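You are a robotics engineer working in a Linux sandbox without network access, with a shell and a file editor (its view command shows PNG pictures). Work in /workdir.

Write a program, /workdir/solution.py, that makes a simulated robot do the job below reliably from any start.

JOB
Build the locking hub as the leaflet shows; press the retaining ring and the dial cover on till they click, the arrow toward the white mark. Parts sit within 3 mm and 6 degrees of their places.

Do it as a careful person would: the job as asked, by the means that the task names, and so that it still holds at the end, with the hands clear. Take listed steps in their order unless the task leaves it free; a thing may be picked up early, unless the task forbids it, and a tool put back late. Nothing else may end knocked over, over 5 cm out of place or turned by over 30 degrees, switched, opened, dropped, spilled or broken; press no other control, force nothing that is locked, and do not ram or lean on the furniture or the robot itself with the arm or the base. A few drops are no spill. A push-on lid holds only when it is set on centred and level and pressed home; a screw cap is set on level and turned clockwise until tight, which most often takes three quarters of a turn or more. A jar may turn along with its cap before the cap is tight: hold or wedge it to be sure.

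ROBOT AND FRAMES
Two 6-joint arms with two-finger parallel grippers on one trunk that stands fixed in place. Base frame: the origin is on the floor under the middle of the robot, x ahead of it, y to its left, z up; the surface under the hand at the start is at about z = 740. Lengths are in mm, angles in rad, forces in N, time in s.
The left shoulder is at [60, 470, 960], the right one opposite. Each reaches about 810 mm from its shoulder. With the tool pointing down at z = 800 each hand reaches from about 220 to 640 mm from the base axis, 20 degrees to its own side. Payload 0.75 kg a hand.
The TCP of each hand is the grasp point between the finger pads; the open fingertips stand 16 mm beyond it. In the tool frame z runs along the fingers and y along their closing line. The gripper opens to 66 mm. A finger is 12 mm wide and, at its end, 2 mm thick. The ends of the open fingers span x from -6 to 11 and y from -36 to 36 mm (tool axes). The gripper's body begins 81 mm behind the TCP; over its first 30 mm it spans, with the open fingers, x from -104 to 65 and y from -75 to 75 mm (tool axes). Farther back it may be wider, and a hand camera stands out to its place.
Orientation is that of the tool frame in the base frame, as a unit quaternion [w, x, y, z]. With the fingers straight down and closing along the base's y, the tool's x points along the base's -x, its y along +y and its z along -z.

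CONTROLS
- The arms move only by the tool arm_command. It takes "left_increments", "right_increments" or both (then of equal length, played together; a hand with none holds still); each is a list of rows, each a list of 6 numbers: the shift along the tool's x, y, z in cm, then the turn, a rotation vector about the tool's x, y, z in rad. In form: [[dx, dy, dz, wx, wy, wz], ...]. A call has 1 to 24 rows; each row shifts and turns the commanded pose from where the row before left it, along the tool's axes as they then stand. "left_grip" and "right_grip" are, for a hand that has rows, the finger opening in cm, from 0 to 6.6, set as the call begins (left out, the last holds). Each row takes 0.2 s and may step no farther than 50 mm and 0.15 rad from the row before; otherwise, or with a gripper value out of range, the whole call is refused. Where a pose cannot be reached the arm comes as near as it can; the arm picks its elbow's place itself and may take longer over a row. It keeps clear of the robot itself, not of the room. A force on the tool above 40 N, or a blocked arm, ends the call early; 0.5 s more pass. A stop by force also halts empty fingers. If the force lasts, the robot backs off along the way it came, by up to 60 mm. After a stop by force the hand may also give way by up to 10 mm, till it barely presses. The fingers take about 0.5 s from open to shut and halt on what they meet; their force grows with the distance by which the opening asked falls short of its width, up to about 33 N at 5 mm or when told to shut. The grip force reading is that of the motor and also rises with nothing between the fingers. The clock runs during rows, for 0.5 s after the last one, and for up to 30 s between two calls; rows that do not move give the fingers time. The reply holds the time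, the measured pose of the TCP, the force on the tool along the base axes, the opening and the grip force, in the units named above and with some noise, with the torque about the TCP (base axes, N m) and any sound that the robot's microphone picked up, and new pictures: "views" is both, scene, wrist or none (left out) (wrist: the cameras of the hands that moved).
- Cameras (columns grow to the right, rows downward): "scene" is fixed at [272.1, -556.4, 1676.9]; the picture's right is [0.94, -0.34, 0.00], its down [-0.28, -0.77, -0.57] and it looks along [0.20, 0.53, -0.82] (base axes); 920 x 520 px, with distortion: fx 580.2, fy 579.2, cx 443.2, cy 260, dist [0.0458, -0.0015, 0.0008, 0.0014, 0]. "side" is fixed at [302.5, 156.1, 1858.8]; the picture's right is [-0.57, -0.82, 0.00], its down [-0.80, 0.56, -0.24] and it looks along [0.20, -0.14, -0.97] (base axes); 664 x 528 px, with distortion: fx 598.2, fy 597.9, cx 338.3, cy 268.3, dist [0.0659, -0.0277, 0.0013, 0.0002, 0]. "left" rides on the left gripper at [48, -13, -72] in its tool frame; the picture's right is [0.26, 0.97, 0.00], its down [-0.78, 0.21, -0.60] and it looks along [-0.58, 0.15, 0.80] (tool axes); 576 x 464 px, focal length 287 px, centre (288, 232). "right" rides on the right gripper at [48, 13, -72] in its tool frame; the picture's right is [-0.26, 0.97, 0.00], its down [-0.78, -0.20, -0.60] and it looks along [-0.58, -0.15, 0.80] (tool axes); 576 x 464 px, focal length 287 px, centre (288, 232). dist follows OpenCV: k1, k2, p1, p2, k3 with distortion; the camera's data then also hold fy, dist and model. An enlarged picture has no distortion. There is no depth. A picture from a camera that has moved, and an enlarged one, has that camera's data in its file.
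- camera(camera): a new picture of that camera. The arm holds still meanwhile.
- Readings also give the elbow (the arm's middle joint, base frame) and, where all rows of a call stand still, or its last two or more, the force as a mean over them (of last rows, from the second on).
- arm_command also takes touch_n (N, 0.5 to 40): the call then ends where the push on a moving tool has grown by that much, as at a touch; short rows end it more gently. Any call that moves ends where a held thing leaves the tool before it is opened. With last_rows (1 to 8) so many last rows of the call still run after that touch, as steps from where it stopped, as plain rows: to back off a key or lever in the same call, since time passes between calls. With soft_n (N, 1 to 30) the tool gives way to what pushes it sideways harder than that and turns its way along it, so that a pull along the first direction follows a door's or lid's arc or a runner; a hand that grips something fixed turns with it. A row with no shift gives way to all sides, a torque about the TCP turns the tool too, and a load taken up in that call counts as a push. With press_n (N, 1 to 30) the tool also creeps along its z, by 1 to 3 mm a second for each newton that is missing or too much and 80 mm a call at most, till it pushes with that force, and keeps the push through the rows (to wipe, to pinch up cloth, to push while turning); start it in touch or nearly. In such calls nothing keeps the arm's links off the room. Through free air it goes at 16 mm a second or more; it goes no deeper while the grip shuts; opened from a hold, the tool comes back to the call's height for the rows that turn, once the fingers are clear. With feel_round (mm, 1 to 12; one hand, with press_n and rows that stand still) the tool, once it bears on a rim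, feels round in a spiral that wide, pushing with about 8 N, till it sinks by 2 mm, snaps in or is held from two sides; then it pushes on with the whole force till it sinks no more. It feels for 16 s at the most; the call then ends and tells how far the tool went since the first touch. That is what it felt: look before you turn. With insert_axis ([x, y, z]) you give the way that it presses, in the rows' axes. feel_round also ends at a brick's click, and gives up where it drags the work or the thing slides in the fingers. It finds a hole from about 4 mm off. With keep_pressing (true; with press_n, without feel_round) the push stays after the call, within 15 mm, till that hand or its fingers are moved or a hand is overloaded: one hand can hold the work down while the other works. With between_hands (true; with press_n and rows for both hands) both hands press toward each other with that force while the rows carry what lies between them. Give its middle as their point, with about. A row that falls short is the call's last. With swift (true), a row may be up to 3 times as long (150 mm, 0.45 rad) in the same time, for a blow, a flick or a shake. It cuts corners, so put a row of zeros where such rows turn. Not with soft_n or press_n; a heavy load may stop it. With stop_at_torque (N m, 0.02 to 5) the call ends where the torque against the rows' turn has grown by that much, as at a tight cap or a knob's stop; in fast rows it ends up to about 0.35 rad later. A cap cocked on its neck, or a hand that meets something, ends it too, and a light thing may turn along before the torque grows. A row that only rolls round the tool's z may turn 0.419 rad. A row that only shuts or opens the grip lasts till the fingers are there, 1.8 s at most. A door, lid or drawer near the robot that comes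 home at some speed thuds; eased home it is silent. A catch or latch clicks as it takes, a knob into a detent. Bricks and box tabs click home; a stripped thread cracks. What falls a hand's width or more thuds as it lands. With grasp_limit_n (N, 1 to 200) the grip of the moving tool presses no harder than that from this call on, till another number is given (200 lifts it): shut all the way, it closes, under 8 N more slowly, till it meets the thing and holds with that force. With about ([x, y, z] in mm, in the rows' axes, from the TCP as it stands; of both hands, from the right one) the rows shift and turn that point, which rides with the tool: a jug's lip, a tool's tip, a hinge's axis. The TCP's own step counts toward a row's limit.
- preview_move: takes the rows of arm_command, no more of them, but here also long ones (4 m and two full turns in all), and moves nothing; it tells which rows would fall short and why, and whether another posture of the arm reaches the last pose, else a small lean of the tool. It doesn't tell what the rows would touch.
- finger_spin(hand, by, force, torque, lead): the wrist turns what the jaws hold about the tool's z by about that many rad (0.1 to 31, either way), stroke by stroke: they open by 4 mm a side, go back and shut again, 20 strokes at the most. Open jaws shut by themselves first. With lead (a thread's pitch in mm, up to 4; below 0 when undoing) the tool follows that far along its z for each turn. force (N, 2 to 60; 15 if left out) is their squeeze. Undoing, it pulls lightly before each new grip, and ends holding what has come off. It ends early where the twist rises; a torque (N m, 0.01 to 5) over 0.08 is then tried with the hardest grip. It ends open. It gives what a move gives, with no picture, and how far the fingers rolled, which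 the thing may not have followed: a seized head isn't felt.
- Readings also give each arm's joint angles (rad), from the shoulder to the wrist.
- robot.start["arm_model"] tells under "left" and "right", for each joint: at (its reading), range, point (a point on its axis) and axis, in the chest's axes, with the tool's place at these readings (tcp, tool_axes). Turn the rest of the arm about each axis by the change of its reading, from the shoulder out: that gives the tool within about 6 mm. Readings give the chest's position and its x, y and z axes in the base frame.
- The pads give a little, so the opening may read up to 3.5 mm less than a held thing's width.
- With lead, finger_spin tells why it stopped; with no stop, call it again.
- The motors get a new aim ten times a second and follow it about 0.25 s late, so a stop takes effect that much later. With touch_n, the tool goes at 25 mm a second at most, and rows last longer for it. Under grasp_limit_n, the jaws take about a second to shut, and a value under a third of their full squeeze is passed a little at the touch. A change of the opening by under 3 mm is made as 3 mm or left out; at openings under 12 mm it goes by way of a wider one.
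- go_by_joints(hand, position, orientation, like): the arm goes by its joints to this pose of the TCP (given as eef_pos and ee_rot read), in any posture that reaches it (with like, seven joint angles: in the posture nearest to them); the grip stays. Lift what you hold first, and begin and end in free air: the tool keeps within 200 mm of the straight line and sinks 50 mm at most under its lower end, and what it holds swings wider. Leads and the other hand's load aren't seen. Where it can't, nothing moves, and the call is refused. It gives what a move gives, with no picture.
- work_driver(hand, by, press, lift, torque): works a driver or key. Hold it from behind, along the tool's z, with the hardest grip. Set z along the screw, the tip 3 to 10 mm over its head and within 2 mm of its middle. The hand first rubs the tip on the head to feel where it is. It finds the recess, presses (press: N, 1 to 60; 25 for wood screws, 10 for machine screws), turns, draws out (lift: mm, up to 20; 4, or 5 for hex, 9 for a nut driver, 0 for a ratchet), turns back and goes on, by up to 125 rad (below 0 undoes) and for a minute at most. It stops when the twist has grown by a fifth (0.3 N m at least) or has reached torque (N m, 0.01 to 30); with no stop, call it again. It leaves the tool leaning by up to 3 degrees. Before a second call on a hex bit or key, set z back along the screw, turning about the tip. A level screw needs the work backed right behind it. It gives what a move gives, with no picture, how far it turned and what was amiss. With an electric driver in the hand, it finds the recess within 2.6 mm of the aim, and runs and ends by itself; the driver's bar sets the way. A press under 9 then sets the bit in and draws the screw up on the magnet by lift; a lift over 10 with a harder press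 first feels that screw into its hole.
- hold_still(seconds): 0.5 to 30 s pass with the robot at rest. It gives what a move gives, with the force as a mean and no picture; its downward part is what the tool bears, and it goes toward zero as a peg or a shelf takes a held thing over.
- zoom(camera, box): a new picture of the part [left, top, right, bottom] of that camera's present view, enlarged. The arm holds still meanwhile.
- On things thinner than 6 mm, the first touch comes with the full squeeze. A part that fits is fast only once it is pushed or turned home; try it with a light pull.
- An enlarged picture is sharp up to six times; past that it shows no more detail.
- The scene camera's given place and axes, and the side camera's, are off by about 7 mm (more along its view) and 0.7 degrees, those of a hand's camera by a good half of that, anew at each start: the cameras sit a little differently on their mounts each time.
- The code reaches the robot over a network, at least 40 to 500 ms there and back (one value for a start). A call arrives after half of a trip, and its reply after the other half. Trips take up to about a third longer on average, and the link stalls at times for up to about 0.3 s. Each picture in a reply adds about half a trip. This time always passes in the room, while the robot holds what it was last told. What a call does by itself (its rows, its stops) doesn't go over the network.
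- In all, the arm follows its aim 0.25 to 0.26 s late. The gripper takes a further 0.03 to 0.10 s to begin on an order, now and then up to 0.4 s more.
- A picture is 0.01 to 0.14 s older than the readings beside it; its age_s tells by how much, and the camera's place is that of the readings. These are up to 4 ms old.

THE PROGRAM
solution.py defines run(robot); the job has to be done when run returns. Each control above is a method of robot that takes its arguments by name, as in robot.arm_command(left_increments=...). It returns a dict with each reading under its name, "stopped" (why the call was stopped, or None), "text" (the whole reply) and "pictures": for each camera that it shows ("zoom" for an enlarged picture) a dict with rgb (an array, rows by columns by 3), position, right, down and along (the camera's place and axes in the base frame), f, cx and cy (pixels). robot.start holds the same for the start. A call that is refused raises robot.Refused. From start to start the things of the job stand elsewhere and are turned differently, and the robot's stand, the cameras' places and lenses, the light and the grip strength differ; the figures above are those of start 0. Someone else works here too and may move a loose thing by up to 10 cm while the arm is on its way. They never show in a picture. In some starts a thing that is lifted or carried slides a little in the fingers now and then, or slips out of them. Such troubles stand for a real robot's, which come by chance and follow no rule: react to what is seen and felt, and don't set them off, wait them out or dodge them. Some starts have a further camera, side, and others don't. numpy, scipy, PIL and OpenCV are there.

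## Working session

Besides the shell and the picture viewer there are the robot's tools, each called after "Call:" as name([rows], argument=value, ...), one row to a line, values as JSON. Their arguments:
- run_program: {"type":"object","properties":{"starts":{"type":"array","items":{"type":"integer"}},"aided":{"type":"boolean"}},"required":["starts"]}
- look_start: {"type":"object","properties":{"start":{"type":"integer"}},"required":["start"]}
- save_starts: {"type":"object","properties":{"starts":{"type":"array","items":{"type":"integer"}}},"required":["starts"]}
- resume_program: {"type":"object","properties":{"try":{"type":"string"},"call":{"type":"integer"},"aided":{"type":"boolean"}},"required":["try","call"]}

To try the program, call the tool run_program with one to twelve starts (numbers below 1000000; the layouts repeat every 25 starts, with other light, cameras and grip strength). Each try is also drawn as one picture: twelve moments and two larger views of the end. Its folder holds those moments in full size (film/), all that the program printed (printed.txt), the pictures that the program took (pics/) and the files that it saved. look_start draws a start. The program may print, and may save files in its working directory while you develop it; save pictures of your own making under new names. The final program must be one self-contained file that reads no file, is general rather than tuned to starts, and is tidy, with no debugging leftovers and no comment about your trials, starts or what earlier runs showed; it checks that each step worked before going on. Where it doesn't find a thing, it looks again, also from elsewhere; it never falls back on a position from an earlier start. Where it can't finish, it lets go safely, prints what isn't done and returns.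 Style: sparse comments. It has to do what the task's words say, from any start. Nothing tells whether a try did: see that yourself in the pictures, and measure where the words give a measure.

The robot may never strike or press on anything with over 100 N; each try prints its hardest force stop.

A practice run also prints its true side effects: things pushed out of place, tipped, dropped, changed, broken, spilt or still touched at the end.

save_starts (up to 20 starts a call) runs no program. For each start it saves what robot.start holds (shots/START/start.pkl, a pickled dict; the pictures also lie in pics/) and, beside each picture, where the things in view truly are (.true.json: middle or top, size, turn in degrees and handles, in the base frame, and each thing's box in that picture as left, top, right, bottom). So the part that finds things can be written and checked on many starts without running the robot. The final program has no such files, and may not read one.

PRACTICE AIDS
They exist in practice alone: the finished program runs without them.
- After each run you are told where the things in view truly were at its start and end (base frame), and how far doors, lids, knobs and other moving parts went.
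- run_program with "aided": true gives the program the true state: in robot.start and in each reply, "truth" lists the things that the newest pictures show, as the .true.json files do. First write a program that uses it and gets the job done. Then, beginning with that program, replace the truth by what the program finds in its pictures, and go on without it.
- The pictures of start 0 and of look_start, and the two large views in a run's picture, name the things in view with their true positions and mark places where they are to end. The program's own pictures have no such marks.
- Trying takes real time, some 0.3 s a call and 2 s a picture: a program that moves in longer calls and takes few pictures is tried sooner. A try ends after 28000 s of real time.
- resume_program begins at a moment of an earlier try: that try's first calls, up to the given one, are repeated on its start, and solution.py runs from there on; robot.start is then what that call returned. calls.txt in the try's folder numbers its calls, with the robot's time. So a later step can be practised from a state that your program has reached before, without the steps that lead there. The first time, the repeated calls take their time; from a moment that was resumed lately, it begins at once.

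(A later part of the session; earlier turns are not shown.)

```bash
cd /workdir && wc -l dev/src/*.py dev/dbg.py && cat dev/src/p0.py dev/src/p1.py
```

```text
   63 dev/src/p0.py
  122 dev/src/p1.py
  342 dev/src/p2.py
  101 dev/src/p3.py
  172 dev/src/p4.py
  304 dev/src/p5.py
   75 dev/dbg.py
 1179 total
"""Builds the locking hub. Lengths are in mm, angles in rad, poses are 4 x 4 matrices in the base frame."""
import cv2
import numpy as np
from numpy.linalg import inv, norm
from scipy.spatial.transform import Rotation

DEG = np.pi / 180
UP = np.array([0.0, 0.0, 1.0])
TABLE = 740.0


    """A step didn't work and is worth another try."""


class Failed(Exception):
    """The job can't be finished."""


def pose(at=(0, 0, 0), turn=(0, 0, 0)):
    m = np.eye(4)
    m[:3, :3] = cv2.Rodrigues(np.array(turn, float))[0]
    m[:3, 3] = at
    return m


def spin(angle):
    return pose(turn=(0, 0, angle))


def rotvec(m):
    return Rotation.from_matrix(m[:3, :3]).as_rotvec()


def apply(m, points):
    return np.asarray(points, float) @ m[:3, :3].T + m[:3, 3]


def raised(m, height):
    return pose((0, 0, height)) @ m


def wrap(angle, period=2 * np.pi):
    return (angle + period / 2) % period - period / 2


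def heading(m):
    return np.arctan2(m[1, 0] - m[0, 1], m[0, 0] + m[1, 1])


def tilt(m):
    return np.arccos(np.clip(m[2, 2], -1, 1))


def level(m):
    return pose(m[:3, 3], (0, 0, heading(m)))


def between(a, b, t):
    m = a @ pose(turn=t * rotvec(inv(a) @ b))
    m[:3, 3] = a[:3, 3] + t * (b[:3, 3] - a[:3, 3])
    return m


class Arm:
    """Kinematics and motion of one arm. Friction makes each joint trail its aim, so the aim is set ahead by that much."""

    AXES = (2, 1, 1, 0, 1, 0)
    STIFFNESS = np.array([80, 115, 150, 60, 60, 20]) * 1000.0
    FLANGE = pose(turn=(0, np.pi / 2, 0))

    def __init__(self, robot, side):
        self.robot, self.side = robot, side
        model = robot.start['arm_model'][side]
        joints = np.array(model['point']) + robot.start['chest position']
        tcp = np.array(model['tcp']) + robot.start['chest position']
        self.shoulder = joints[1]
        self.links = (0, norm(joints[3] - joints[1]), norm(joints[5] - joints[3]), 0, norm(tcp - joints[5]), 0)
        self.read(robot.start)
        self.aim = self.q.copy()

    def forward(self, q):
        """Tool pose, Jacobian and joint places."""
        m, axes, places = pose(self.shoulder), [], []
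        for axis, angle, length in zip(self.AXES, q, self.links):
            axes.append(m[:3, axis])
            places.append(m[:3, 3])
            m = m @ pose(turn=np.eye(3)[axis] * angle) @ pose((length, 0, 0))
        axes, places = np.array(axes), np.array(places)
        return m @ self.FLANGE, np.vstack([np.cross(axes, m[:3, 3] - places).T, axes.T]), places

    def inverse(self, goal):
        """Joint angles for a tool pose; a pose that is too far gives a stretched elbow."""
        _, upper, fore, _, hand, _ = self.links
        d = goal[:3, 3] - hand * goal[:3, 2] - self.shoulder
        bend = np.arccos(np.clip((d @ d - upper ** 2 - fore ** 2) / (2 * upper * fore), -1, 1))
        waist = np.arctan2(d[1], d[0])
        pitch = -np.arctan2(d[2], norm(d[:2])) - np.arctan2(fore * np.sin(bend), upper + fore * np.cos(bend))
        w = inv(spin(waist) @ pose(turn=(0, pitch + bend, 0))) @ goal @ self.FLANGE.T
        return np.array([waist, pitch, bend, np.arctan2(w[1, 0], -w[2, 0]), np.arccos(np.clip(w[0, 0], -1, 1)),
                         np.arctan2(w[0, 1], w[0, 2])])

    def read(self, reply):
        self.reply = reply
        w, x, y, z = reply[self.side + '_ee_rot']
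        self.tool = pose(reply[self.side + '_eef_pos'], Rotation.from_quat([x, y, z, w]).as_rotvec())
        self.q = self.inverse(self.tool)
        self.width = reply[self.side + '_width']
        self.force = np.array(reply[self.side + '_ft_force'])

    def lag(self, q, way):
        """How far the aim of each joint lies ahead of it while it moves in the given way."""
        radius = norm(self.forward(q)[2][4, :2] - self.shoulder[:2])
        lifting = 0.005 + 0.000063 * radius
        return way * np.array([0.003, 0.012 if way[1] > 0 else lifting, 0.008, 0.002, 0.006, 0.002])

    def send(self, aims, grip=None, **options):
        rows, m = [], self.forward(self.aim)[0]
        for aim in aims:
            start, goal = m, self.forward(aim)[0]
            step = inv(start) @ goal
            count = int(max(norm(step[:3, 3]) / 48, norm(rotvec(step)) / 0.14)) + 1
            for i in range(1, count + 1):
                n = between(start, goal, i / count)
                step, m = inv(m) @ n, n
                rows.append(np.r_[step[:3, 3] / 10, rotvec(step)].tolist())
        if grip is not None:
            options[self.side + '_grip'] = float(np.clip(grip, 0, 66)) / 10
        self.aim = np.array(aims[-1])
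        for i in range(0, len(rows), 24):
            self.read(self.robot.arm_command(**{self.side + '_increments': rows[i:i + 24]}, **options))
            if self.reply['stopped']:
                self.aim = self.q
                break

    def follow(self, path, **options):
        """Runs through joint positions in free air; where the joints end tells where their aim lies."""
        last, way, run, aims = self.q, np.zeros(6), np.zeros(6), []
        for q in path:
            step = q - last
            now = np.where(abs(step) > 0.001, np.sign(step), way)
            run = run * (now == way) + abs(step)
            aims.append(q + np.where(now != 0, self.lag(q, now), self.aim - self.q))
            last, way = q, now
        self.send(aims, **options)
        if not self.reply['stopped']:
            lead = np.clip(self.aim - self.q, self.lag(last, -np.ones(6)), self.lag(last, np.ones(6)))
            self.aim = self.q + np.where(run > 0.02, self.lag(last, way), lead)

    def straight(self, start, goal, step=25):
        count = int(max(norm(goal[:3, 3] - start[:3, 3]), 250 * norm(rotvec(inv(start) @ goal))) / step) + 1
        return [self.inverse(between(start, goal, i / count)) for i in range(1, count + 1)]

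    def line(self, *goals, step=25, **options):
        self.follow([q for a, b in zip((self.tool,) + goals, goals) for q in self.straight(a, b, step)], **options)

    def within_reach(self, goal):
        """The pose, drawn back toward the shoulder if it lies too far."""
        d = goal[:3, 3] - self.links[4] * goal[:3, 2] - self.shoulder
        most = np.sqrt(max((self.links[1] + self.links[2] - 5) ** 2 - d[2] ** 2, 1))
        return pose((*(d[:2] * min(0, most / norm(d[:2]) - 1)), 0)) @ goal

    def steer(self, aside, down):
        """A small step down and aside. The hand swings about the wrist, whose joints have the least friction."""
        hand = self.links[4] * self.tool[:3, 2]
        turn = np.cross(UP, (*aside, 0)) / hand[2]
        step = np.linalg.solve(self.forward(self.q)[1], np.r_[aside, np.cross(turn, hand)[2] - down, turn])
        self.send([self.aim + step / 2, self.aim + step])

    def press(self, force):
        """Sets the aim ahead so that the tool pushes straight down with about this force."""
        missing = np.array([0, 0, force]) - self.mean_force()
        self.send([self.aim - self.forward(self.q)[1][:3].T @ (missing * (0.5, 0.5, 0.8)) / self.STIFFNESS] * 4)

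    def mean_force(self):
        return np.array(self.reply.get(self.side + '_mean force', self.force))

    def grip(self, width, **options):
        self.send([self.aim], grip=width, **options)

    def facing(self, at, lean, swing=0.0):
        """Tool pose at a place, leaning away from the shoulder, with the camera on the near side."""
        d = np.subtract(at, self.shoulder)
        return pose(at, (0, 0, np.arctan2(d[1], d[0]) + swing)) @ pose(turn=(0, np.pi - lean, 0))
```

```bash
cd /workdir && cat dev/src/p2.py dev/src/p3.py
```

```text
def circle(radius, z, at=(0, 0)):
    a = np.linspace(0, 2 * np.pi, int(8 + 2 * round(radius / 5) * 5), endpoint=False)
    c, s = np.cos(a), np.sin(a)
    return np.c_[at[0] + radius * c, at[1] + radius * s, z + 0 * a, -s, c, 0 * a, 0 * a]


def stroke(a, b, count):
    along = np.subtract(b, a)
    t = np.linspace(0, 1, count + 2)[1:-1, None]
    return np.c_[a + t * along, np.tile(along / norm(along), (count, 1)), 0 * t]


def polyline(corners, z, count):
    return np.vstack([stroke((*a, z), (*b, z), count) for a, b in zip(corners, corners[1:])])


def toothed(root, tip, width, count, phase=0.0):
    h = width / 2
    foot, edge = np.sqrt(root ** 2 - h ** 2), np.arcsin(h / root)
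    a = np.linspace(edge, 2 * np.pi / count - edge, 2 + 36 // count)[1:-1]
    tooth = np.vstack([polyline([(foot, -h), (tip, -h), (tip, h), (foot, h)], 0, 3),
                       np.c_[root * np.cos(a), root * np.sin(a), 0 * a, -np.sin(a), np.cos(a), 0 * a, 0 * a]])
    turns = [spin(phase + 2 * np.pi * k / count) for k in range(count)]
    return np.vstack([np.c_[apply(m, tooth[:, :3]), apply(m, tooth[:, 3:6]), tooth[:, 6]] for m in turns])


def bevelled(wall, size):
    """The top edge of a wall with a chamfer; the size is below zero for the wall of a hole."""
    outward = np.cross(wall[:, 3:6], UP)
    return np.c_[wall[:, :3] - size * outward, wall[:, 3:6] * np.sign(size), np.full(len(wall), abs(size))]


def around(radius, count, phase=0.0):
    return [(radius * np.cos(a), radius * np.sin(a)) for a in phase + np.arange(count) * 2 * np.pi / count]


# Colours beside that of the table: log(red / green) and log(blue / green), and how much these vary.
GREY = (-0.12, 0.2), (0.07, 0.09)
BRASS = (0.03, -0.15), (0.25, 0.45)
GREEN = (-0.6, -0.24), (0.25, 0.2)
YELLOW = (0, -0.75), (0.12, 0.3)
RED = (1, 0.15), (0.4, 0.25)


class Shape:
    """Edges (point, tangent, chamfer) and a body of upright tubes (x, y, inner, outer, bottom, top); z = 0 is the top face."""

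    def __init__(self, edges, tubes, period=0.0, tint=GREY):
        self.edges = np.vstack(edges)
        self.tubes = np.array(tubes, float)
        self.period, self.tint = period, np.array(tint)
        self.height = -self.tubes[:, 4].min()
        self.radius = (norm(self.tubes[:, :2], axis=1) + self.tubes[:, 3]).max()

    def hull(self, place, margin=0.0):
        """Points round the body."""
        return apply(place, [(x, y, z) for x, y in around(self.radius + margin, 12) for z in (-self.height, self.tubes[:, 5].max())])

    def hides(self, place, points, eye, margin):
        """Which points lie behind the body, seen from the eye."""
        p, e = apply(inv(place), points)[:, None], apply(inv(place), eye)
        ray = e - p
        inner, outer, bottom, top = self.tubes[:, 2:].T
        first = np.maximum((bottom - margin - p[..., 2]) / ray[..., 2], 0)
        last = (top + margin - p[..., 2]) / ray[..., 2]
        start, run = p[..., :2] - self.tubes[:, :2], ray[..., :2]
        nearest = np.clip(-(start * run).sum(2) / (run * run).sum(2), first, last)
        a, b, c = (norm(start + t[..., None] * run, axis=2) for t in (first, last, nearest))
        return ((last > first) & (c < outer + margin) & (np.maximum(a, b) > inner - margin)).any(1)


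def annulus(inner, outer, height, tint, inner_chamfer=0.1, outer_chamfer=0.1, foot=0.0):
    return Shape([bevelled(circle(outer, 0), outer_chamfer), bevelled(circle(inner, 0), -inner_chamfer),
                  circle(outer, foot + outer_chamfer - height), circle(inner, foot + inner_chamfer - height)],
                 [(0, 0, inner, outer, -height, 0)], tint=tint)


STUDS = around(81.1, 8, 22.5 * DEG)
HUB = Shape([bevelled(circle(50, 0), 0.85), bevelled(toothed(37.9, 43.45, 13, 6, 30 * DEG), -0.85), circle(50, -32.2),
             bevelled(circle(12.7, 3.5), 1.1)], [(0, 0, 37.9, 50, -33, 0), (0, 0, 0, 12.7, -33, 3.5)], 60 * DEG)
STUDDED_HUB = Shape([HUB.edges] + [bevelled(circle(6.8, -23, at), 1.8) for at in STUDS],
                    list(HUB.tubes) + [(x, y, 0, 6.8, -56, -24) for x, y in STUDS], np.pi)
WASHER = annulus(16.25, 27, 4, BRASS, 0.8)
GEAR = Shape([bevelled(toothed(21.95, 25.5, 5.05, 12), 0.7), bevelled(toothed(13, 15.7, 7, 6), -0.7)],
             [(0, 0, 13, 25.5, -26, 0)], 60 * DEG)
RING = annulus(13.1, 20, 5, BRASS, 0.8, 0.3)
RETURN_SPRING = annulus(29, 31.5, 14, GREEN, foot=0.8)
CLUTCH = Shape([bevelled(toothed(37.25, 42.5, 11.65, 6), 0.7), bevelled(toothed(22.75, 26.35, 6.5, 12), -0.7)],
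               [(0, 0, 22.7, 37.3, -12, 0)] + [(x, y, 0, 6.2, -12, 0) for x, y in around(37.5, 6)], 60 * DEG)
CUP = Shape([bevelled(circle(31, 0), 0.5), circle(31, -15.2), bevelled(circle(11.9, 10.3), 1.5)],
            [(0, 0, 0, 31, -16, 0), (0, 0, 0, 11.9, 0, 9)])
DIAL_SPRING = annulus(13, 15, 12, YELLOW, foot=0.6)
COVER = Shape([circle(46, 0), circle(50, -3), circle(50, -26.8), circle(27.7, 0.3),
               polyline([(26.1, 6.2), (-26.1, 6.2), (-26.1, -6.2), (26.1, -6.2), (26.1, 6.2)], 18.1, 10)],
              [(0, 0, 0, 50, -27, -3), (0, 0, 0, 46, -4, 0), (0, 0, 0, 37, -34, -27)]
              + [(x, 0, 0, 6.4, 0, 18) for x in range(-21, 22, 7)], np.pi, RED)
RAILS = Shape([bevelled(polyline([(-30, y - 4), (30, y - 4), (30, y + 4), (-30, y + 4), (-30, y - 4)], 0, 12), 0.8) for y in (-13, 13)],
              [(x, y, 0, 4, -10, 0) for x in range(-26, 27, 13) for y in (-13, 13)], np.pi)


def finger(side, width, depth):
    """Corners of a finger's section at a depth behind its tip, in the tool frame."""
    return [(x, side * (width / 2 + y), 16 - depth) for x in (-1.45 - 0.326 * depth, 8.1 + 0.2 * depth)
            for y in (0, 2 + 0.45 * depth)]


class View:
    """A picture with its camera; finds shapes in it by their edges."""

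    def __init__(self, picture, correction=np.eye(4), table=None):
        self.image = picture['rgb'].astype(np.float32)
        self.camera = pose(picture['position'])
        self.camera[:3, :3] = Rotation.from_matrix(np.c_[picture['right'], picture['down'], picture['along']]).as_matrix()
        self.camera = correction @ self.camera
        self.focal = np.array([picture['f'], picture.get('fy', picture['f'])])
        self.centre = np.array([picture['cx'], picture['cy']]) - 0.5
        self.distortion = picture.get('dist')
        self.clear = np.ones(self.image.shape[:2], np.uint8)
        self.table, self.cache = table, {}

    @property
    def eye(self):
        return self.camera[:3, 3]

    def project(self, points):
        c = (points - self.eye) @ self.camera[:3, :3]
        xy = np.clip(c[..., :2] / np.maximum(c[..., 2:], 1), -9, 9)
        if self.distortion is not None:
            r2 = np.minimum((xy ** 2).sum(-1, keepdims=True), 1.5)
            xy = xy * (1 + self.distortion[0] * r2 + self.distortion[1] * r2 ** 2)
        return xy * self.focal + self.centre

    def sample(self, image, pixels):
        pixels = pixels.astype(np.float32)
        return cv2.remap(image, pixels.reshape(len(pixels), -1, 2), None, cv2.INTER_LINEAR,
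                         borderMode=cv2.BORDER_REPLICATE).reshape(pixels.shape[:-1] + image.shape[2:])

    def open_at(self, pixels):
        size = np.array(self.clear.shape[::-1])
        inside = ((pixels > 2) & (pixels < size - 3)).all(-1)
        u, v = np.moveaxis(np.clip(pixels, 0, size - 1).astype(int), -1, 0)
        return inside & (self.clear[v, u] > 0)

    def box(self, points):
        """A box for an enlarged picture that holds the points."""
        size = np.array(self.clear.shape[::-1])
        pixels = np.clip(self.project(np.asarray(points)), 0, size)
        half = size / 2 * np.clip((np.ptp(pixels, axis=0) / size).max(), 0.17, 1)
        middle = np.clip((pixels.max(0) + pixels.min(0)) / 2, half, size - half)
        return [int(x) for x in (*(middle - half), *(middle + half))]

    def mask_fingers(self, hand, width):
        for side in (-1, 1):
            corners = self.project(apply(hand, finger(side, width, -1) + finger(side, width, 70)))
            hull = cv2.convexHull(corners.astype(np.int32))
            cv2.fillConvexPoly(self.clear, hull, 0)
            cv2.polylines(self.clear, [hull], True, 0, int(self.focal[0] / 40) + 1)

    def shown(self, shape, place, others=()):
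        """The edges of a shape that are in sight."""
        points = apply(place, shape.edges[:, :3])
        seen = self.open_at(self.project(points)) & ~shape.hides(place, points, self.eye, -0.25)
        for other, at in others:
            seen &= ~other.hides(at, points, self.eye, 0.8)
        return seen

    def trace(self, edges, place):
        """Where edges lie in the picture, their normals there, and how wide their chamfers show along these."""
        points, tangents = edges[:, :3], edges[:, 3:6]
        outward = np.cross(tangents, UP)
        pixels = self.project(apply(place, points))
        along = self.project(apply(place, points + 0.1 * tangents)) - pixels
        normals = along[:, ::-1] * [1, -1] / (norm(along, axis=1, keepdims=True) + 1e-9)
        foot = self.project(apply(place, points + edges[:, 6:] * (outward - UP))) - pixels
        facing = ((apply(inv(place), self.eye) - points) * (outward + UP)).sum(1) > 0
        return pixels, normals, (foot * normals).sum(1) * facing

    def scale(self, place):
        return self.focal[0] / norm(place[:3, 3] - self.eye)

    def blurred(self, sigma):
        octaves = round(3 * np.log2(max(sigma, 0.7) / 0.7)) / 3
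        if octaves not in self.cache:
            self.cache[octaves] = cv2.GaussianBlur(self.image, (0, 0), 0.7 * 2 ** octaves)
        return self.cache[octaves]

    def likeness(self, shape, colours):
        return np.exp(-(((chroma(colours) - self.table - shape.tint[0]) / shape.tint[1]) ** 2).sum(-1) / 2)

    def has_colour(self, shape, place):
        pixels = self.project(apply(place, circle(shape.tubes[0, 2:4].mean(), 0)[:, :3]))
        return self.likeness(shape, self.sample(self.blurred(0.7), pixels)).mean() > 0.12

    def score(self, shape, place, others=()):
        """From 0 to 1: how well the picture's edges follow those of the shape."""
        edges = shape.edges[self.shown(shape, place, others)]
        if len(edges) < 0.15 * len(shape.edges):
            return 0.0
        pixels, normals, band = self.trace(edges, place)
        pixels = np.stack([pixels, pixels + band[:, None] * normals], 1)
        step = max(1.0, 0.35 * self.scale(place))
        image = self.blurred(step * 0.8)
        across, along = (((self.sample(image, pixels + step * d) - self.sample(image, pixels - step * d)) ** 2).sum(2)
                         for d in (normals[:, None], normals[:, None, ::-1] * [1, -1]))
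        merit = (across - along) / (across + along + 12 ** 2)
        return merit[np.arange(len(edges)), (across + along).argmax(1)].sum() / (len(edges) + 8)

    def nearest_edges(self, pixels, normals, band, reach):
        """Along each normal, where the clearest edge near the expected one is, and how clear it is."""
        offsets = band[:, None] / 2 + (reach + abs(band[:, None]) / 2) * np.linspace(-1, 1, 41)
        line = pixels[:, None] + offsets[..., None] * normals[:, None]
        sigma = max(reach / 7, 0.7)
        slope = norm(np.gradient(self.sample(self.blurred(sigma), line), axis=1), axis=2)
        slope *= self.open_at(line) * sigma / (offsets[:, 1:2] - offsets[:, :1])
        beyond = np.maximum(abs(offsets - band[:, None] / 2) - abs(band[:, None]) / 2, 0)
        crest = np.pad((slope[:, 1:-1] >= slope[:, 2:]) & (slope[:, 1:-1] > slope[:, :-2]), ((0, 0), (1, 1)))
        best = np.arange(len(line)), (crest * slope * np.exp(-(beyond / reach) ** 2)).argmax(1)
        return line[best], np.minimum((crest * slope)[best] / 6, 1)

    def refine(self, shape, place, spread, ranges, others=(), prior=None):
        """Draws the shape onto the nearest edges. spread: how far position (x, y, z), tilt (x, y) and turn may be off."""
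        prior = place if prior is None else prior
        spread = np.array(spread, float)
        for reach in ranges:
            edges = shape.edges[self.shown(shape, place, others)]
            if len(edges) < 12:
                break
            scale = self.scale(place)
            reach = max(reach * scale, 1.5)
            pixels, normals, band = self.trace(edges, place)
            targets, weight = self.nearest_edges(pixels, normals, band, reach)
            soft = max(reach / 6, 0.12 * scale, 0.3)

            def misfit(m):
                return ((targets - self.project(apply(m, edges[:, :3]))) * normals).sum(1) / soft

            for _ in range(3):
                r = misfit(place)
                jacobian = np.array([(misfit(stepped(place, d)) - r) / 1e-3 for d in np.eye(6) * 1e-3]).T * spread
                r = off_bevel(r, band / soft, max(reach / 3, 1.5) / soft)
                w = weight / (1 + (r / 2) ** 2) / 6
                off = np.r_[place[:3, 3] - prior[:3, 3], rotvec(place @ inv(prior))] / np.maximum(spread, 1e-9)
                step = np.linalg.solve(jacobian.T * w @ jacobian + np.eye(6), jacobian.T * w @ r + off * (spread > 0))
                place = stepped(place, -step * spread)
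        return place

    def locate(self, shape, guess, reach, spread, others=(), turn=None, heights=(0,)):
        """The best place of a shape near a guess, and its score."""
        best = 0.0, guess
        spread = (*spread[:3], spread[3], spread[3], 0.1 * (shape.period > 0))
        for cell in (0.7, 1.5):
            cell = max(cell, 0.8 / self.scale(guess), reach / 70)
            for height in heights:
                for place in self.search(shape, raised(guess, height), reach, cell, others, turn):
                    place = self.refine(shape, place, spread, (3.5 * cell, 2.5 * cell, 1.7 * cell), others)
                    if self.score(shape, place, others) > max(best[0] - 0.25, 0.15):
                        place = self.refine(shape, place, spread, (1.5, 1, 0.7, 0.5, 0.4), others)
                        best = max(best, (self.score(shape, place, others), place), key=lambda found: found[0])
                if best[0] > 0.7:
                    return best
        return best

    def plan(self, centre, reach, cell):
        """The picture as seen from above on the level plane through a centre, and where it is known."""
        x, y = (np.arange(-int(r / cell), int(r / cell) + 1) * cell for r in reach)
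        pixels = self.project(centre + np.stack(np.broadcast_arrays(x[:, None], y, 0), -1))
        image = self.blurred(0.4 * cell * self.scale(pose(centre)))
        return self.sample(image, pixels), self.open_at(pixels)

    def scan(self, shape, centre, reach, cell=1.5):
        """Places in a wide level field that have the round outline and the colour of a shape, the likeliest first."""
        image, known = self.plan(centre, np.add(reach, shape.radius), cell)
        span = np.arange(-int(shape.radius / cell) - 2, int(shape.radius / cell) + 3) * cell
        z = span[:, None] + 1j * span
        walls = shape.tubes[0, 2:4]
        outline, face = (sum(np.exp(-((abs(z) - r) / cell) ** 2) for r in radii if r) for radii in (walls, [walls.mean()]))
        outline = outline / outline.sum() * np.exp(2j * np.angle(z))
        field = direction_field(image, known)
        fit = cv2.filter2D(field[..., 0], -1, outline.real) + cv2.filter2D(field[..., 1], -1, outline.imag)
        fit *= cv2.filter2D(cv2.dilate(self.likeness(shape, image) * known, np.ones((3, 3))), -1, face / face.sum())
        middle = (np.array(fit.shape) - 1) / 2
        return [(fit[peak], pose(centre + (*(cell * (peak - middle)), 0))) for peak in peaks(fit, 8, 21) if fit[peak] > 0.04]

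    def search(self, shape, place, reach, cell, others=(), turn=None, keep=3):
        """The likeliest places of a shape within reach of a guess, shifted level and turned."""
        count = int(reach / cell)
        rim = int((shape.radius + 1.5 * shape.height) / cell) + 2
        image, known = self.plan(place[:3, 3], [(count + rim + 0.5) * cell] * 2, cell)
        field = direction_field(image, known)
        step = 2 * cell / shape.radius
        turn = shape.period / 2 if turn is None else min(turn, shape.period / 2)
        best, angles = np.full((2 * count + 1,) * 2, -1.0), np.zeros((2 * count + 1,) * 2)
        for angle in np.arange(-int(turn / step), int(turn / step) + 1) * step:
            m = place @ spin(angle)
            edges = shape.edges[self.shown(shape, m, others)]
            a, b = (apply(m, edges[:, :3] + ahead * edges[:, 3:6]) - self.eye for ahead in (0, 0.1))
            a, b = ((v * (place[2, 3] - self.eye[2]) / v[:, 2:] + self.eye - place[:3, 3])[:, :2] for v in (a, b))
            total = np.zeros(best.shape, np.float32)
            cells = np.clip(np.round(a / cell).astype(int) + rim, 0, 2 * rim)
            for (i, j), twice in zip(cells, 2 * np.arctan2(*(b - a).T[::-1])):
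                window = field[i:i + 2 * count + 1, j:j + 2 * count + 1]
                total -= window @ np.float32([np.cos(twice), np.sin(twice)])
            total /= len(edges) + 8
            angles[total > best], best = angle, np.maximum(best, total)
        return [pose(((i - count) * cell, (j - count) * cell, 0)) @ place @ spin(angles[i, j]) for i, j in peaks(best, keep)]


def chroma(colours):
    logs = np.log(colours + 8)
    return logs[..., ::2] - logs[..., 1:2]


def table_colour(picture):
    image, known = View(picture).plan(np.array([500, -100, TABLE]), (220, 480), 5)
    return chroma(np.median(image[known], axis=0))


def off_bevel(offset, band, blur):
    """Offsets from the nearer edge of a chamfer, or from its middle where the two blur into one."""
    nearer = np.where(abs(offset - band) < abs(offset), offset - band, offset)
    return np.where(abs(band) > blur, nearer, offset - band / 2)


def stepped(place, step):
    m = pose(turn=step[3:]) @ place
    m[:3, 3] = place[:3, 3] + step[:3]
    return m


def direction_field(image, known):
    """Per cell, the doubled angle of the colour gradient as a vector that is long at clear edges."""
    gx, gy = cv2.Sobel(image, -1, 0, 1) / 4, cv2.Sobel(image, -1, 1, 0) / 4
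    xx, yy, xy = (gx * gx).sum(2), (gy * gy).sum(2), (gx * gy).sum(2)
    known = cv2.erode(known.astype(np.uint8), np.ones((3, 3)))
    return cv2.GaussianBlur(np.dstack([xx - yy, 2 * xy]) * (known / (xx + yy + 20 ** 2))[..., None], (0, 0), 0.8)


def peaks(values, keep, apart=5):
    i, j = np.nonzero(values >= cv2.dilate(values, np.ones((apart, apart))))
    return [(i[k], j[k]) for k in np.argsort(-values[i, j])[:keep]]


FINGER_EDGES = Shape([np.vstack([stroke(finger(side, 66, 0)[k], finger(side, 66, 27)[k], 16) for k in (0, 3)]
                                + [stroke(finger(side, 66, 0)[0], finger(side, 66, 0)[2], 12)]) for side in (-1, 1)],
                     [(0, 0, 0, 0, -99, -99)])
BODY = [(x, y, z) for x in np.linspace(-104, 65, 7) for y in np.linspace(-75, 75, 7) for z in (-81, -111)]


def gripper_points(width):
    return np.array(BODY + [p for side in (-1, 1) for depth in (0, 5, 10, 20, 35, 50, 70) for p in finger(side, width, depth)])


class Hand(Arm):
    """An arm with its camera. The hand truly lies at the read tool pose times the sag, which is learnt from level things."""

    def __init__(self, robot, side):
        super().__init__(robot, side)
        self.sag = np.eye(4)
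        self.lens = View(robot.start['pictures'][side], inv(self.tool))
        self.table = table_colour(robot.start['pictures'][side])
        self.mount = None
        self.held = None

    @property
    def at(self):
        return self.tool @ self.sag

    def correction(self):
        return self.at @ pose((0, 0, 0) if self.mount is None else self.mount) @ inv(self.tool)

    def look(self, points=None):
        """A new view from the hand's camera, enlarged to the given points."""
        if points is None:
            picture = self.robot.camera(camera=self.side)['pictures'][self.side]
        else:
            picture = self.robot.zoom(camera=self.side, box=self.lens.box(apply(inv(self.correction() @ self.tool), points)))
            picture = picture['pictures']['zoom']
        if self.mount is None:
            self.calibrate(picture)
        view = View(picture, self.correction(), self.table)
        view.mask_fingers(self.at, self.width)
        return view

    def calibrate(self, picture):
        """Finds where the camera sits on its mount from the outline of the open fingers."""
        view = View(picture, inv(self.tool))
        view.image = np.dstack([3 * np.clip(view.image.max(2), 25, 75)] * 3)
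        fits = [view.refine(FINGER_EDGES, pose(shift), (5, 5, 5, 0, 0, 0), (8, 6, 4, 3, 2, 1, 0.7, 0.7))
                for shift in [(0, 0, 0), (4, 0, 3), (-4, 0, -3), (0, 4, 0), (0, -4, 0)]]
        best = max(fits, key=lambda m: view.score(FINGER_EDGES, m))
        if self.width > 65 and view.score(FINGER_EDGES, best) > 0.6:
            self.mount = -best[:3, 3]

    def level_by(self, place, view):
        """Takes a thing that was seen as truly level, corrects the sag, and returns its corrected place."""
        centre = pose(self.at[:3, 3])
        turn = centre @ pose(turn=np.cross(place[:3, 2], UP)) @ inv(centre)
        self.sag = inv(self.tool) @ turn @ self.at
        view.camera = turn @ view.camera
        return turn @ place

    def send(self, aims, grip=None, **options):
        super().send(aims, grip, **options)
        if self.held and self.width < self.held[0].width - 7:
            part = self.forget()
            raise Again(f'the {part.name} is not in the fingers')

    def forget(self):
        """Notes where the held part is left."""
        (part, grip), self.held = self.held, None
        part.place = self.at @ grip
        return part

    def aimed(self, goal):
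        return goal @ inv(self.sag)

    def move(self, *goals, **options):
        self.line(*[self.within_reach(self.aimed(goal)) for goal in goals], **options)

    def offset(self, goal):
        return self.aimed(goal)[:3, 3] - self.tool[:3, 3]

    def descend(self, goal, gate=None, within=0.9, firm=6.0):
        """Steers down onto a goal, passing a gate height over it only when in line; tells whether nothing stopped it."""
        behind = 0
        for _ in range(40):
            error = self.offset(goal)
            height, off = -error[2], norm(error[:2])
            if height < (0.4 if gate else 1.5):
                return True
            down = np.clip(0.8 * height, 1.2, 3)
            if gate and off > within and gate - 0.5 < height < gate + 4:
                down, within = 0, within + 0.1
            self.steer(0.6 * error[:2] * (off > 0.4), down)
            behind = max(0, behind + down - (height + self.offset(goal)[2]) - 0.2)
            if self.reply['stopped'] or behind > 5 + firm or behind > 1 and self.force[2] > firm:
                break
        return False

    def rise(self, height):
        self.move(raised(self.at, min(12, height / 2)), raised(self.at, height), step=10)
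```

```bash
cd /workdir && cat dev/src/p4.py
```

```text
LEANS = np.array([-20, -10, 0, 8, 14, 19, 24, 29, 34, 39]) * DEG
ANY_WAY = np.arange(0, 360, 15) * DEG
ACROSS_RAILS = np.array([-10, 0, 10, 170, 180, 190]) * DEG
STAND = 175.0


class Part:
    """A part, how it is gripped, and the heights of its top face over the hub's rim as it goes in."""

    def __init__(self, name, shape, width, depth, entry, release, seat, ways=ANY_WAY, turns=ANY_WAY, handle=0.0,
                 wall=0.0, push=None, clicks=False):
        self.name, self.shape, self.width, self.depth, self.handle, self.wall = name, shape, width, depth, handle, wall
        self.entry, self.release, self.seat, self.push, self.clicks = entry, release, seat, push, clicks
        self.ways, self.turns = ways, turns
        self.opening = min(66, width + (14 if wall else 18))
        self.place = None

    def grasp(self, way, lean):
        """The hand's pose in the part's frame."""
        hand = pose(turn=(0, np.pi - lean, 0))
        face = apply(hand, [(x, 0, 16 - t) for t in np.arange(0, 20, 0.25)
                            for x in np.linspace(-1.45 - 0.326 * t, 8.1 + 0.2 * t, 20)])
        lowest = face[:, 2].min()
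        middle = face[face[:, 2] < lowest + self.depth, 0].mean()
        return spin(way) @ pose((-middle, -self.wall, self.handle - self.depth - lowest)) @ hand


def sixths(phase):
    return (np.arange(0, 360, 60) + phase) * DEG


def make_parts():
    return [
        Part('thrust washer', WASHER, 54, 4.0, entry=7.5, release=-3, seat=-29),
        Part('drive gear', GEAR, 51, 11, entry=29.5, release=5, seat=-3, ways=ANY_WAY[1::2], turns=sixths(30), push=36),
        Part('retaining ring', RING, 40, 4.4, entry=8.5, release=3, seat=2, push=31, clicks=True),
        Part('return spring', RETURN_SPRING, 63, 6.5, entry=14, release=3.5, seat=-19),
        Part('clutch ring', CLUTCH, 15, 6, entry=12, release=8.5, seat=-7, ways=sixths(0), turns=sixths(30), wall=30, push=58),
        Part('cam cup', CUP, 24, 8, entry=16, release=10, seat=9, handle=10),
        Part('dial spring', DIAL_SPRING, 30, 7, entry=31, release=22, seat=21, push=26),
        Part('dial cover', COVER, 13, 13, entry=34, release=27, seat=27, ways=(0, np.pi), turns=(0,), handle=18, clicks=True),
    ]


def clearance(points, posts):
    """The least distance from points to upright posts (x, y, radius, top)."""
    near = posts[norm(posts[:, :2] - points[:, :2].mean(0), axis=1) < posts[:, 2] + 200]
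    beside = np.hypot(points[:, :1] - near[:, 0], points[:, 1:2] - near[:, 1]) - near[:, 2]
    above = points[:, 2:] - near[:, 3]
    return np.where(np.minimum(beside, above) > 0, np.hypot(beside, above), np.maximum(beside, above)).min(initial=99)


def strain(hand, goal):
    """A cost for the arm's posture at a pose and a little above it."""
    _, _, _, forearm, pitch, roll = hand.inverse(goal)
    bend = hand.inverse(raised(goal, 20))[2]
    barred = bend < 0.25 or pitch < 0.15 or pitch > 2.1 or abs(forearm) > 2.3 or abs(roll) > 2.75
    return (100 * barred + (max(0, 0.6 - bend) / 0.14) ** 2 + (max(0, 0.45 - pitch) / 0.12) ** 2
            + forearm ** 2 + (roll / 1.5) ** 2 + (np.arccos(-goal[2, 2]) / 0.45) ** 2)


class Planner:
    """Chooses grasps and paths among the things on the table."""

    def __init__(self, hands, parts):
        self.hands, self.parts = hands, parts
        self.hub = None
        self.board = np.zeros((0, 4))

    def posts(self, without=None):
        if self.hub is None:
            return np.array([(500, 0, 900, TABLE + 110)])
        x, y, z = self.hub[:3, 3]
        posts = [(x, y, 50, z + 4), (x, y, 97, z - 55)]
        posts += [(*apply(self.hub, (u, v, 0))[:2], 7, z - 23) for u, v in STUDS]
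        posts += [(*apply(self.hub, (u, v, 0))[:2], 22, z - 76) for u in (-86, -60, 60, 86) for v in (-86, -60, 60, 86)]
        for part in self.parts:
            if part is not without and part.place is not None:
                posts += [(*apply(part.place, (u, v, 0))[:2], r, part.place[2, 3] + top + r * np.sin(tilt(part.place)))
                          for u, v, _, r, _, top in part.shape.tubes]
        return np.vstack([posts, self.board])

    def cost(self, hand, goal, width, posts):
        cost = strain(hand, goal)
        if cost < 100:
            points = apply(goal, gripper_points(width))
            cost += (max(0, 9 - clearance(points, posts)) / 2.5) ** 2
            cost += (max(0, TABLE + 12 - points[:len(BODY), 2].min()) / 3) ** 2
            cost += (max(0, STAND - points[:, 0].min()) / 8) ** 2
        return cost

    def picks(self, hand, part, place, posts):
        """The grasps of a part that a hand can take, with their costs."""
        found = []
        for lean in LEANS:
            base = part.grasp(0, lean)
            for way in part.ways:
                cost = self.cost(hand, place @ spin(way) @ base, part.opening, posts)
                if cost < 100:
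                    found.append((cost, spin(way) @ base, lean))
        return sorted(found, key=lambda pick: pick[0])

    def best_turn(self, part, grasp):
        """The cost and the turn of the easiest way to set a grasped part in."""
        over = raised(self.hub, part.entry)
        return min((strain(self.hands['right'], over @ spin(turn) @ grasp), turn) for turn in part.turns)

    def direct(self, part, place, posts):
        best = 200.0, None
        for cost, grasp, lean in self.picks(self.hands['right'], part, place, posts):
            if cost < best[0]:
                best = min(best, (cost + self.best_turn(part, grasp)[0], grasp), key=lambda way: way[0])
        return best

    def free_spots(self, part, posts):
        spots = []
        for x in range(300, 640, 20):
            for y in range(-480, 200, 20):
                room = (np.hypot(posts[:, 0] - x, posts[:, 1] - y) - posts[:, 2]).min() - part.shape.radius
                reach = [norm(hand.shoulder[:2] - (x, y)) for hand in self.hands.values()]
                if room > 15:
                    spots.append((max(0, 60 - room) / 10 + abs(reach[1] - 530) / 25, max(0, reach[0] - 560) / 25, x, y))
        chosen = []
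        for key in (lambda spot: spot[0] + spot[1], lambda spot: spot[0]):
            count = len(chosen) + 5
            for spot in sorted(spots, key=key):
                if len(chosen) < count and all(norm(np.subtract(spot[2:], other)) > 45 for other in chosen):
                    chosen.append(spot[2:])
        return chosen

    def plan(self, part):
        """The hand and grasp to take a part with, and a place to set it down at first if it can't go in from there."""
        posts = self.posts(part)
        cost, grasp = self.direct(part, part.place, posts)
        best = cost, self.hands['right'], grasp, None
        if cost < 9:
            return best[1:]
        picks = [(cost, hand, grasp) for hand in self.hands.values()
                 for cost, grasp, _ in self.picks(hand, part, part.place, posts)[:8]]
        period = np.diff(part.turns)[0] if len(part.turns) > 1 else 2 * np.pi
        for x, y in self.free_spots(part, posts):
            for turn in np.arange(0, period - 0.01, 15 * DEG):
                spot = pose((x, y, TABLE + part.shape.height), (0, 0, turn))
                onward = 5 + self.direct(part, spot, posts)[0]
                for cost, hand, grasp in picks:
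                    for again in part.turns:
                        if onward + cost < best[0]:
                            put = self.cost(hand, spot @ spin(again) @ grasp, part.opening, posts)
                            best = min(best, (onward + cost + put, hand, grasp, spot @ spin(again)), key=lambda way: way[0])
        if best[2] is None:
            raise Failed(f'the {part.name} is out of reach')
        return best[1:]

    def travel(self, hand, *goals):
        """Takes a hand over everything to the first goal and straight on through the others."""
        points = gripper_points(hand.width)
        part, grip = hand.held or (None, None)
        if part:
            points = np.vstack([points, part.shape.hull(grip)])
        posts = np.vstack([self.posts(part), (*hand.shoulder[:2], 2000, TABLE)])
        goals = [hand.within_reach(hand.aimed(goal)) for goal in goals]
        for height in np.arange(min(hand.tool[2, 3], goals[0][2, 3]), 1060, 15):
            start, end = (hand.within_reach(raised(m, max(0, height - m[2, 3]))) for m in (hand.tool, goals[0]))
            a, b = hand.inverse(start), hand.inverse(end)
            count = int(max(abs(b - a)[:3].max() / 0.06, abs(b - a).sum() / 0.14)) + 1
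            across = [a + (b - a) * i / count for i in range(count + 1)]
            if min(clearance(apply(hand.forward(q)[0], points), posts) for q in across) > 18:
                break
        path = hand.straight(hand.tool, start) + across[1:]
        hand.follow(path + [q for m, n in zip([end] + goals, goals) for q in hand.straight(m, n, 20)])
```

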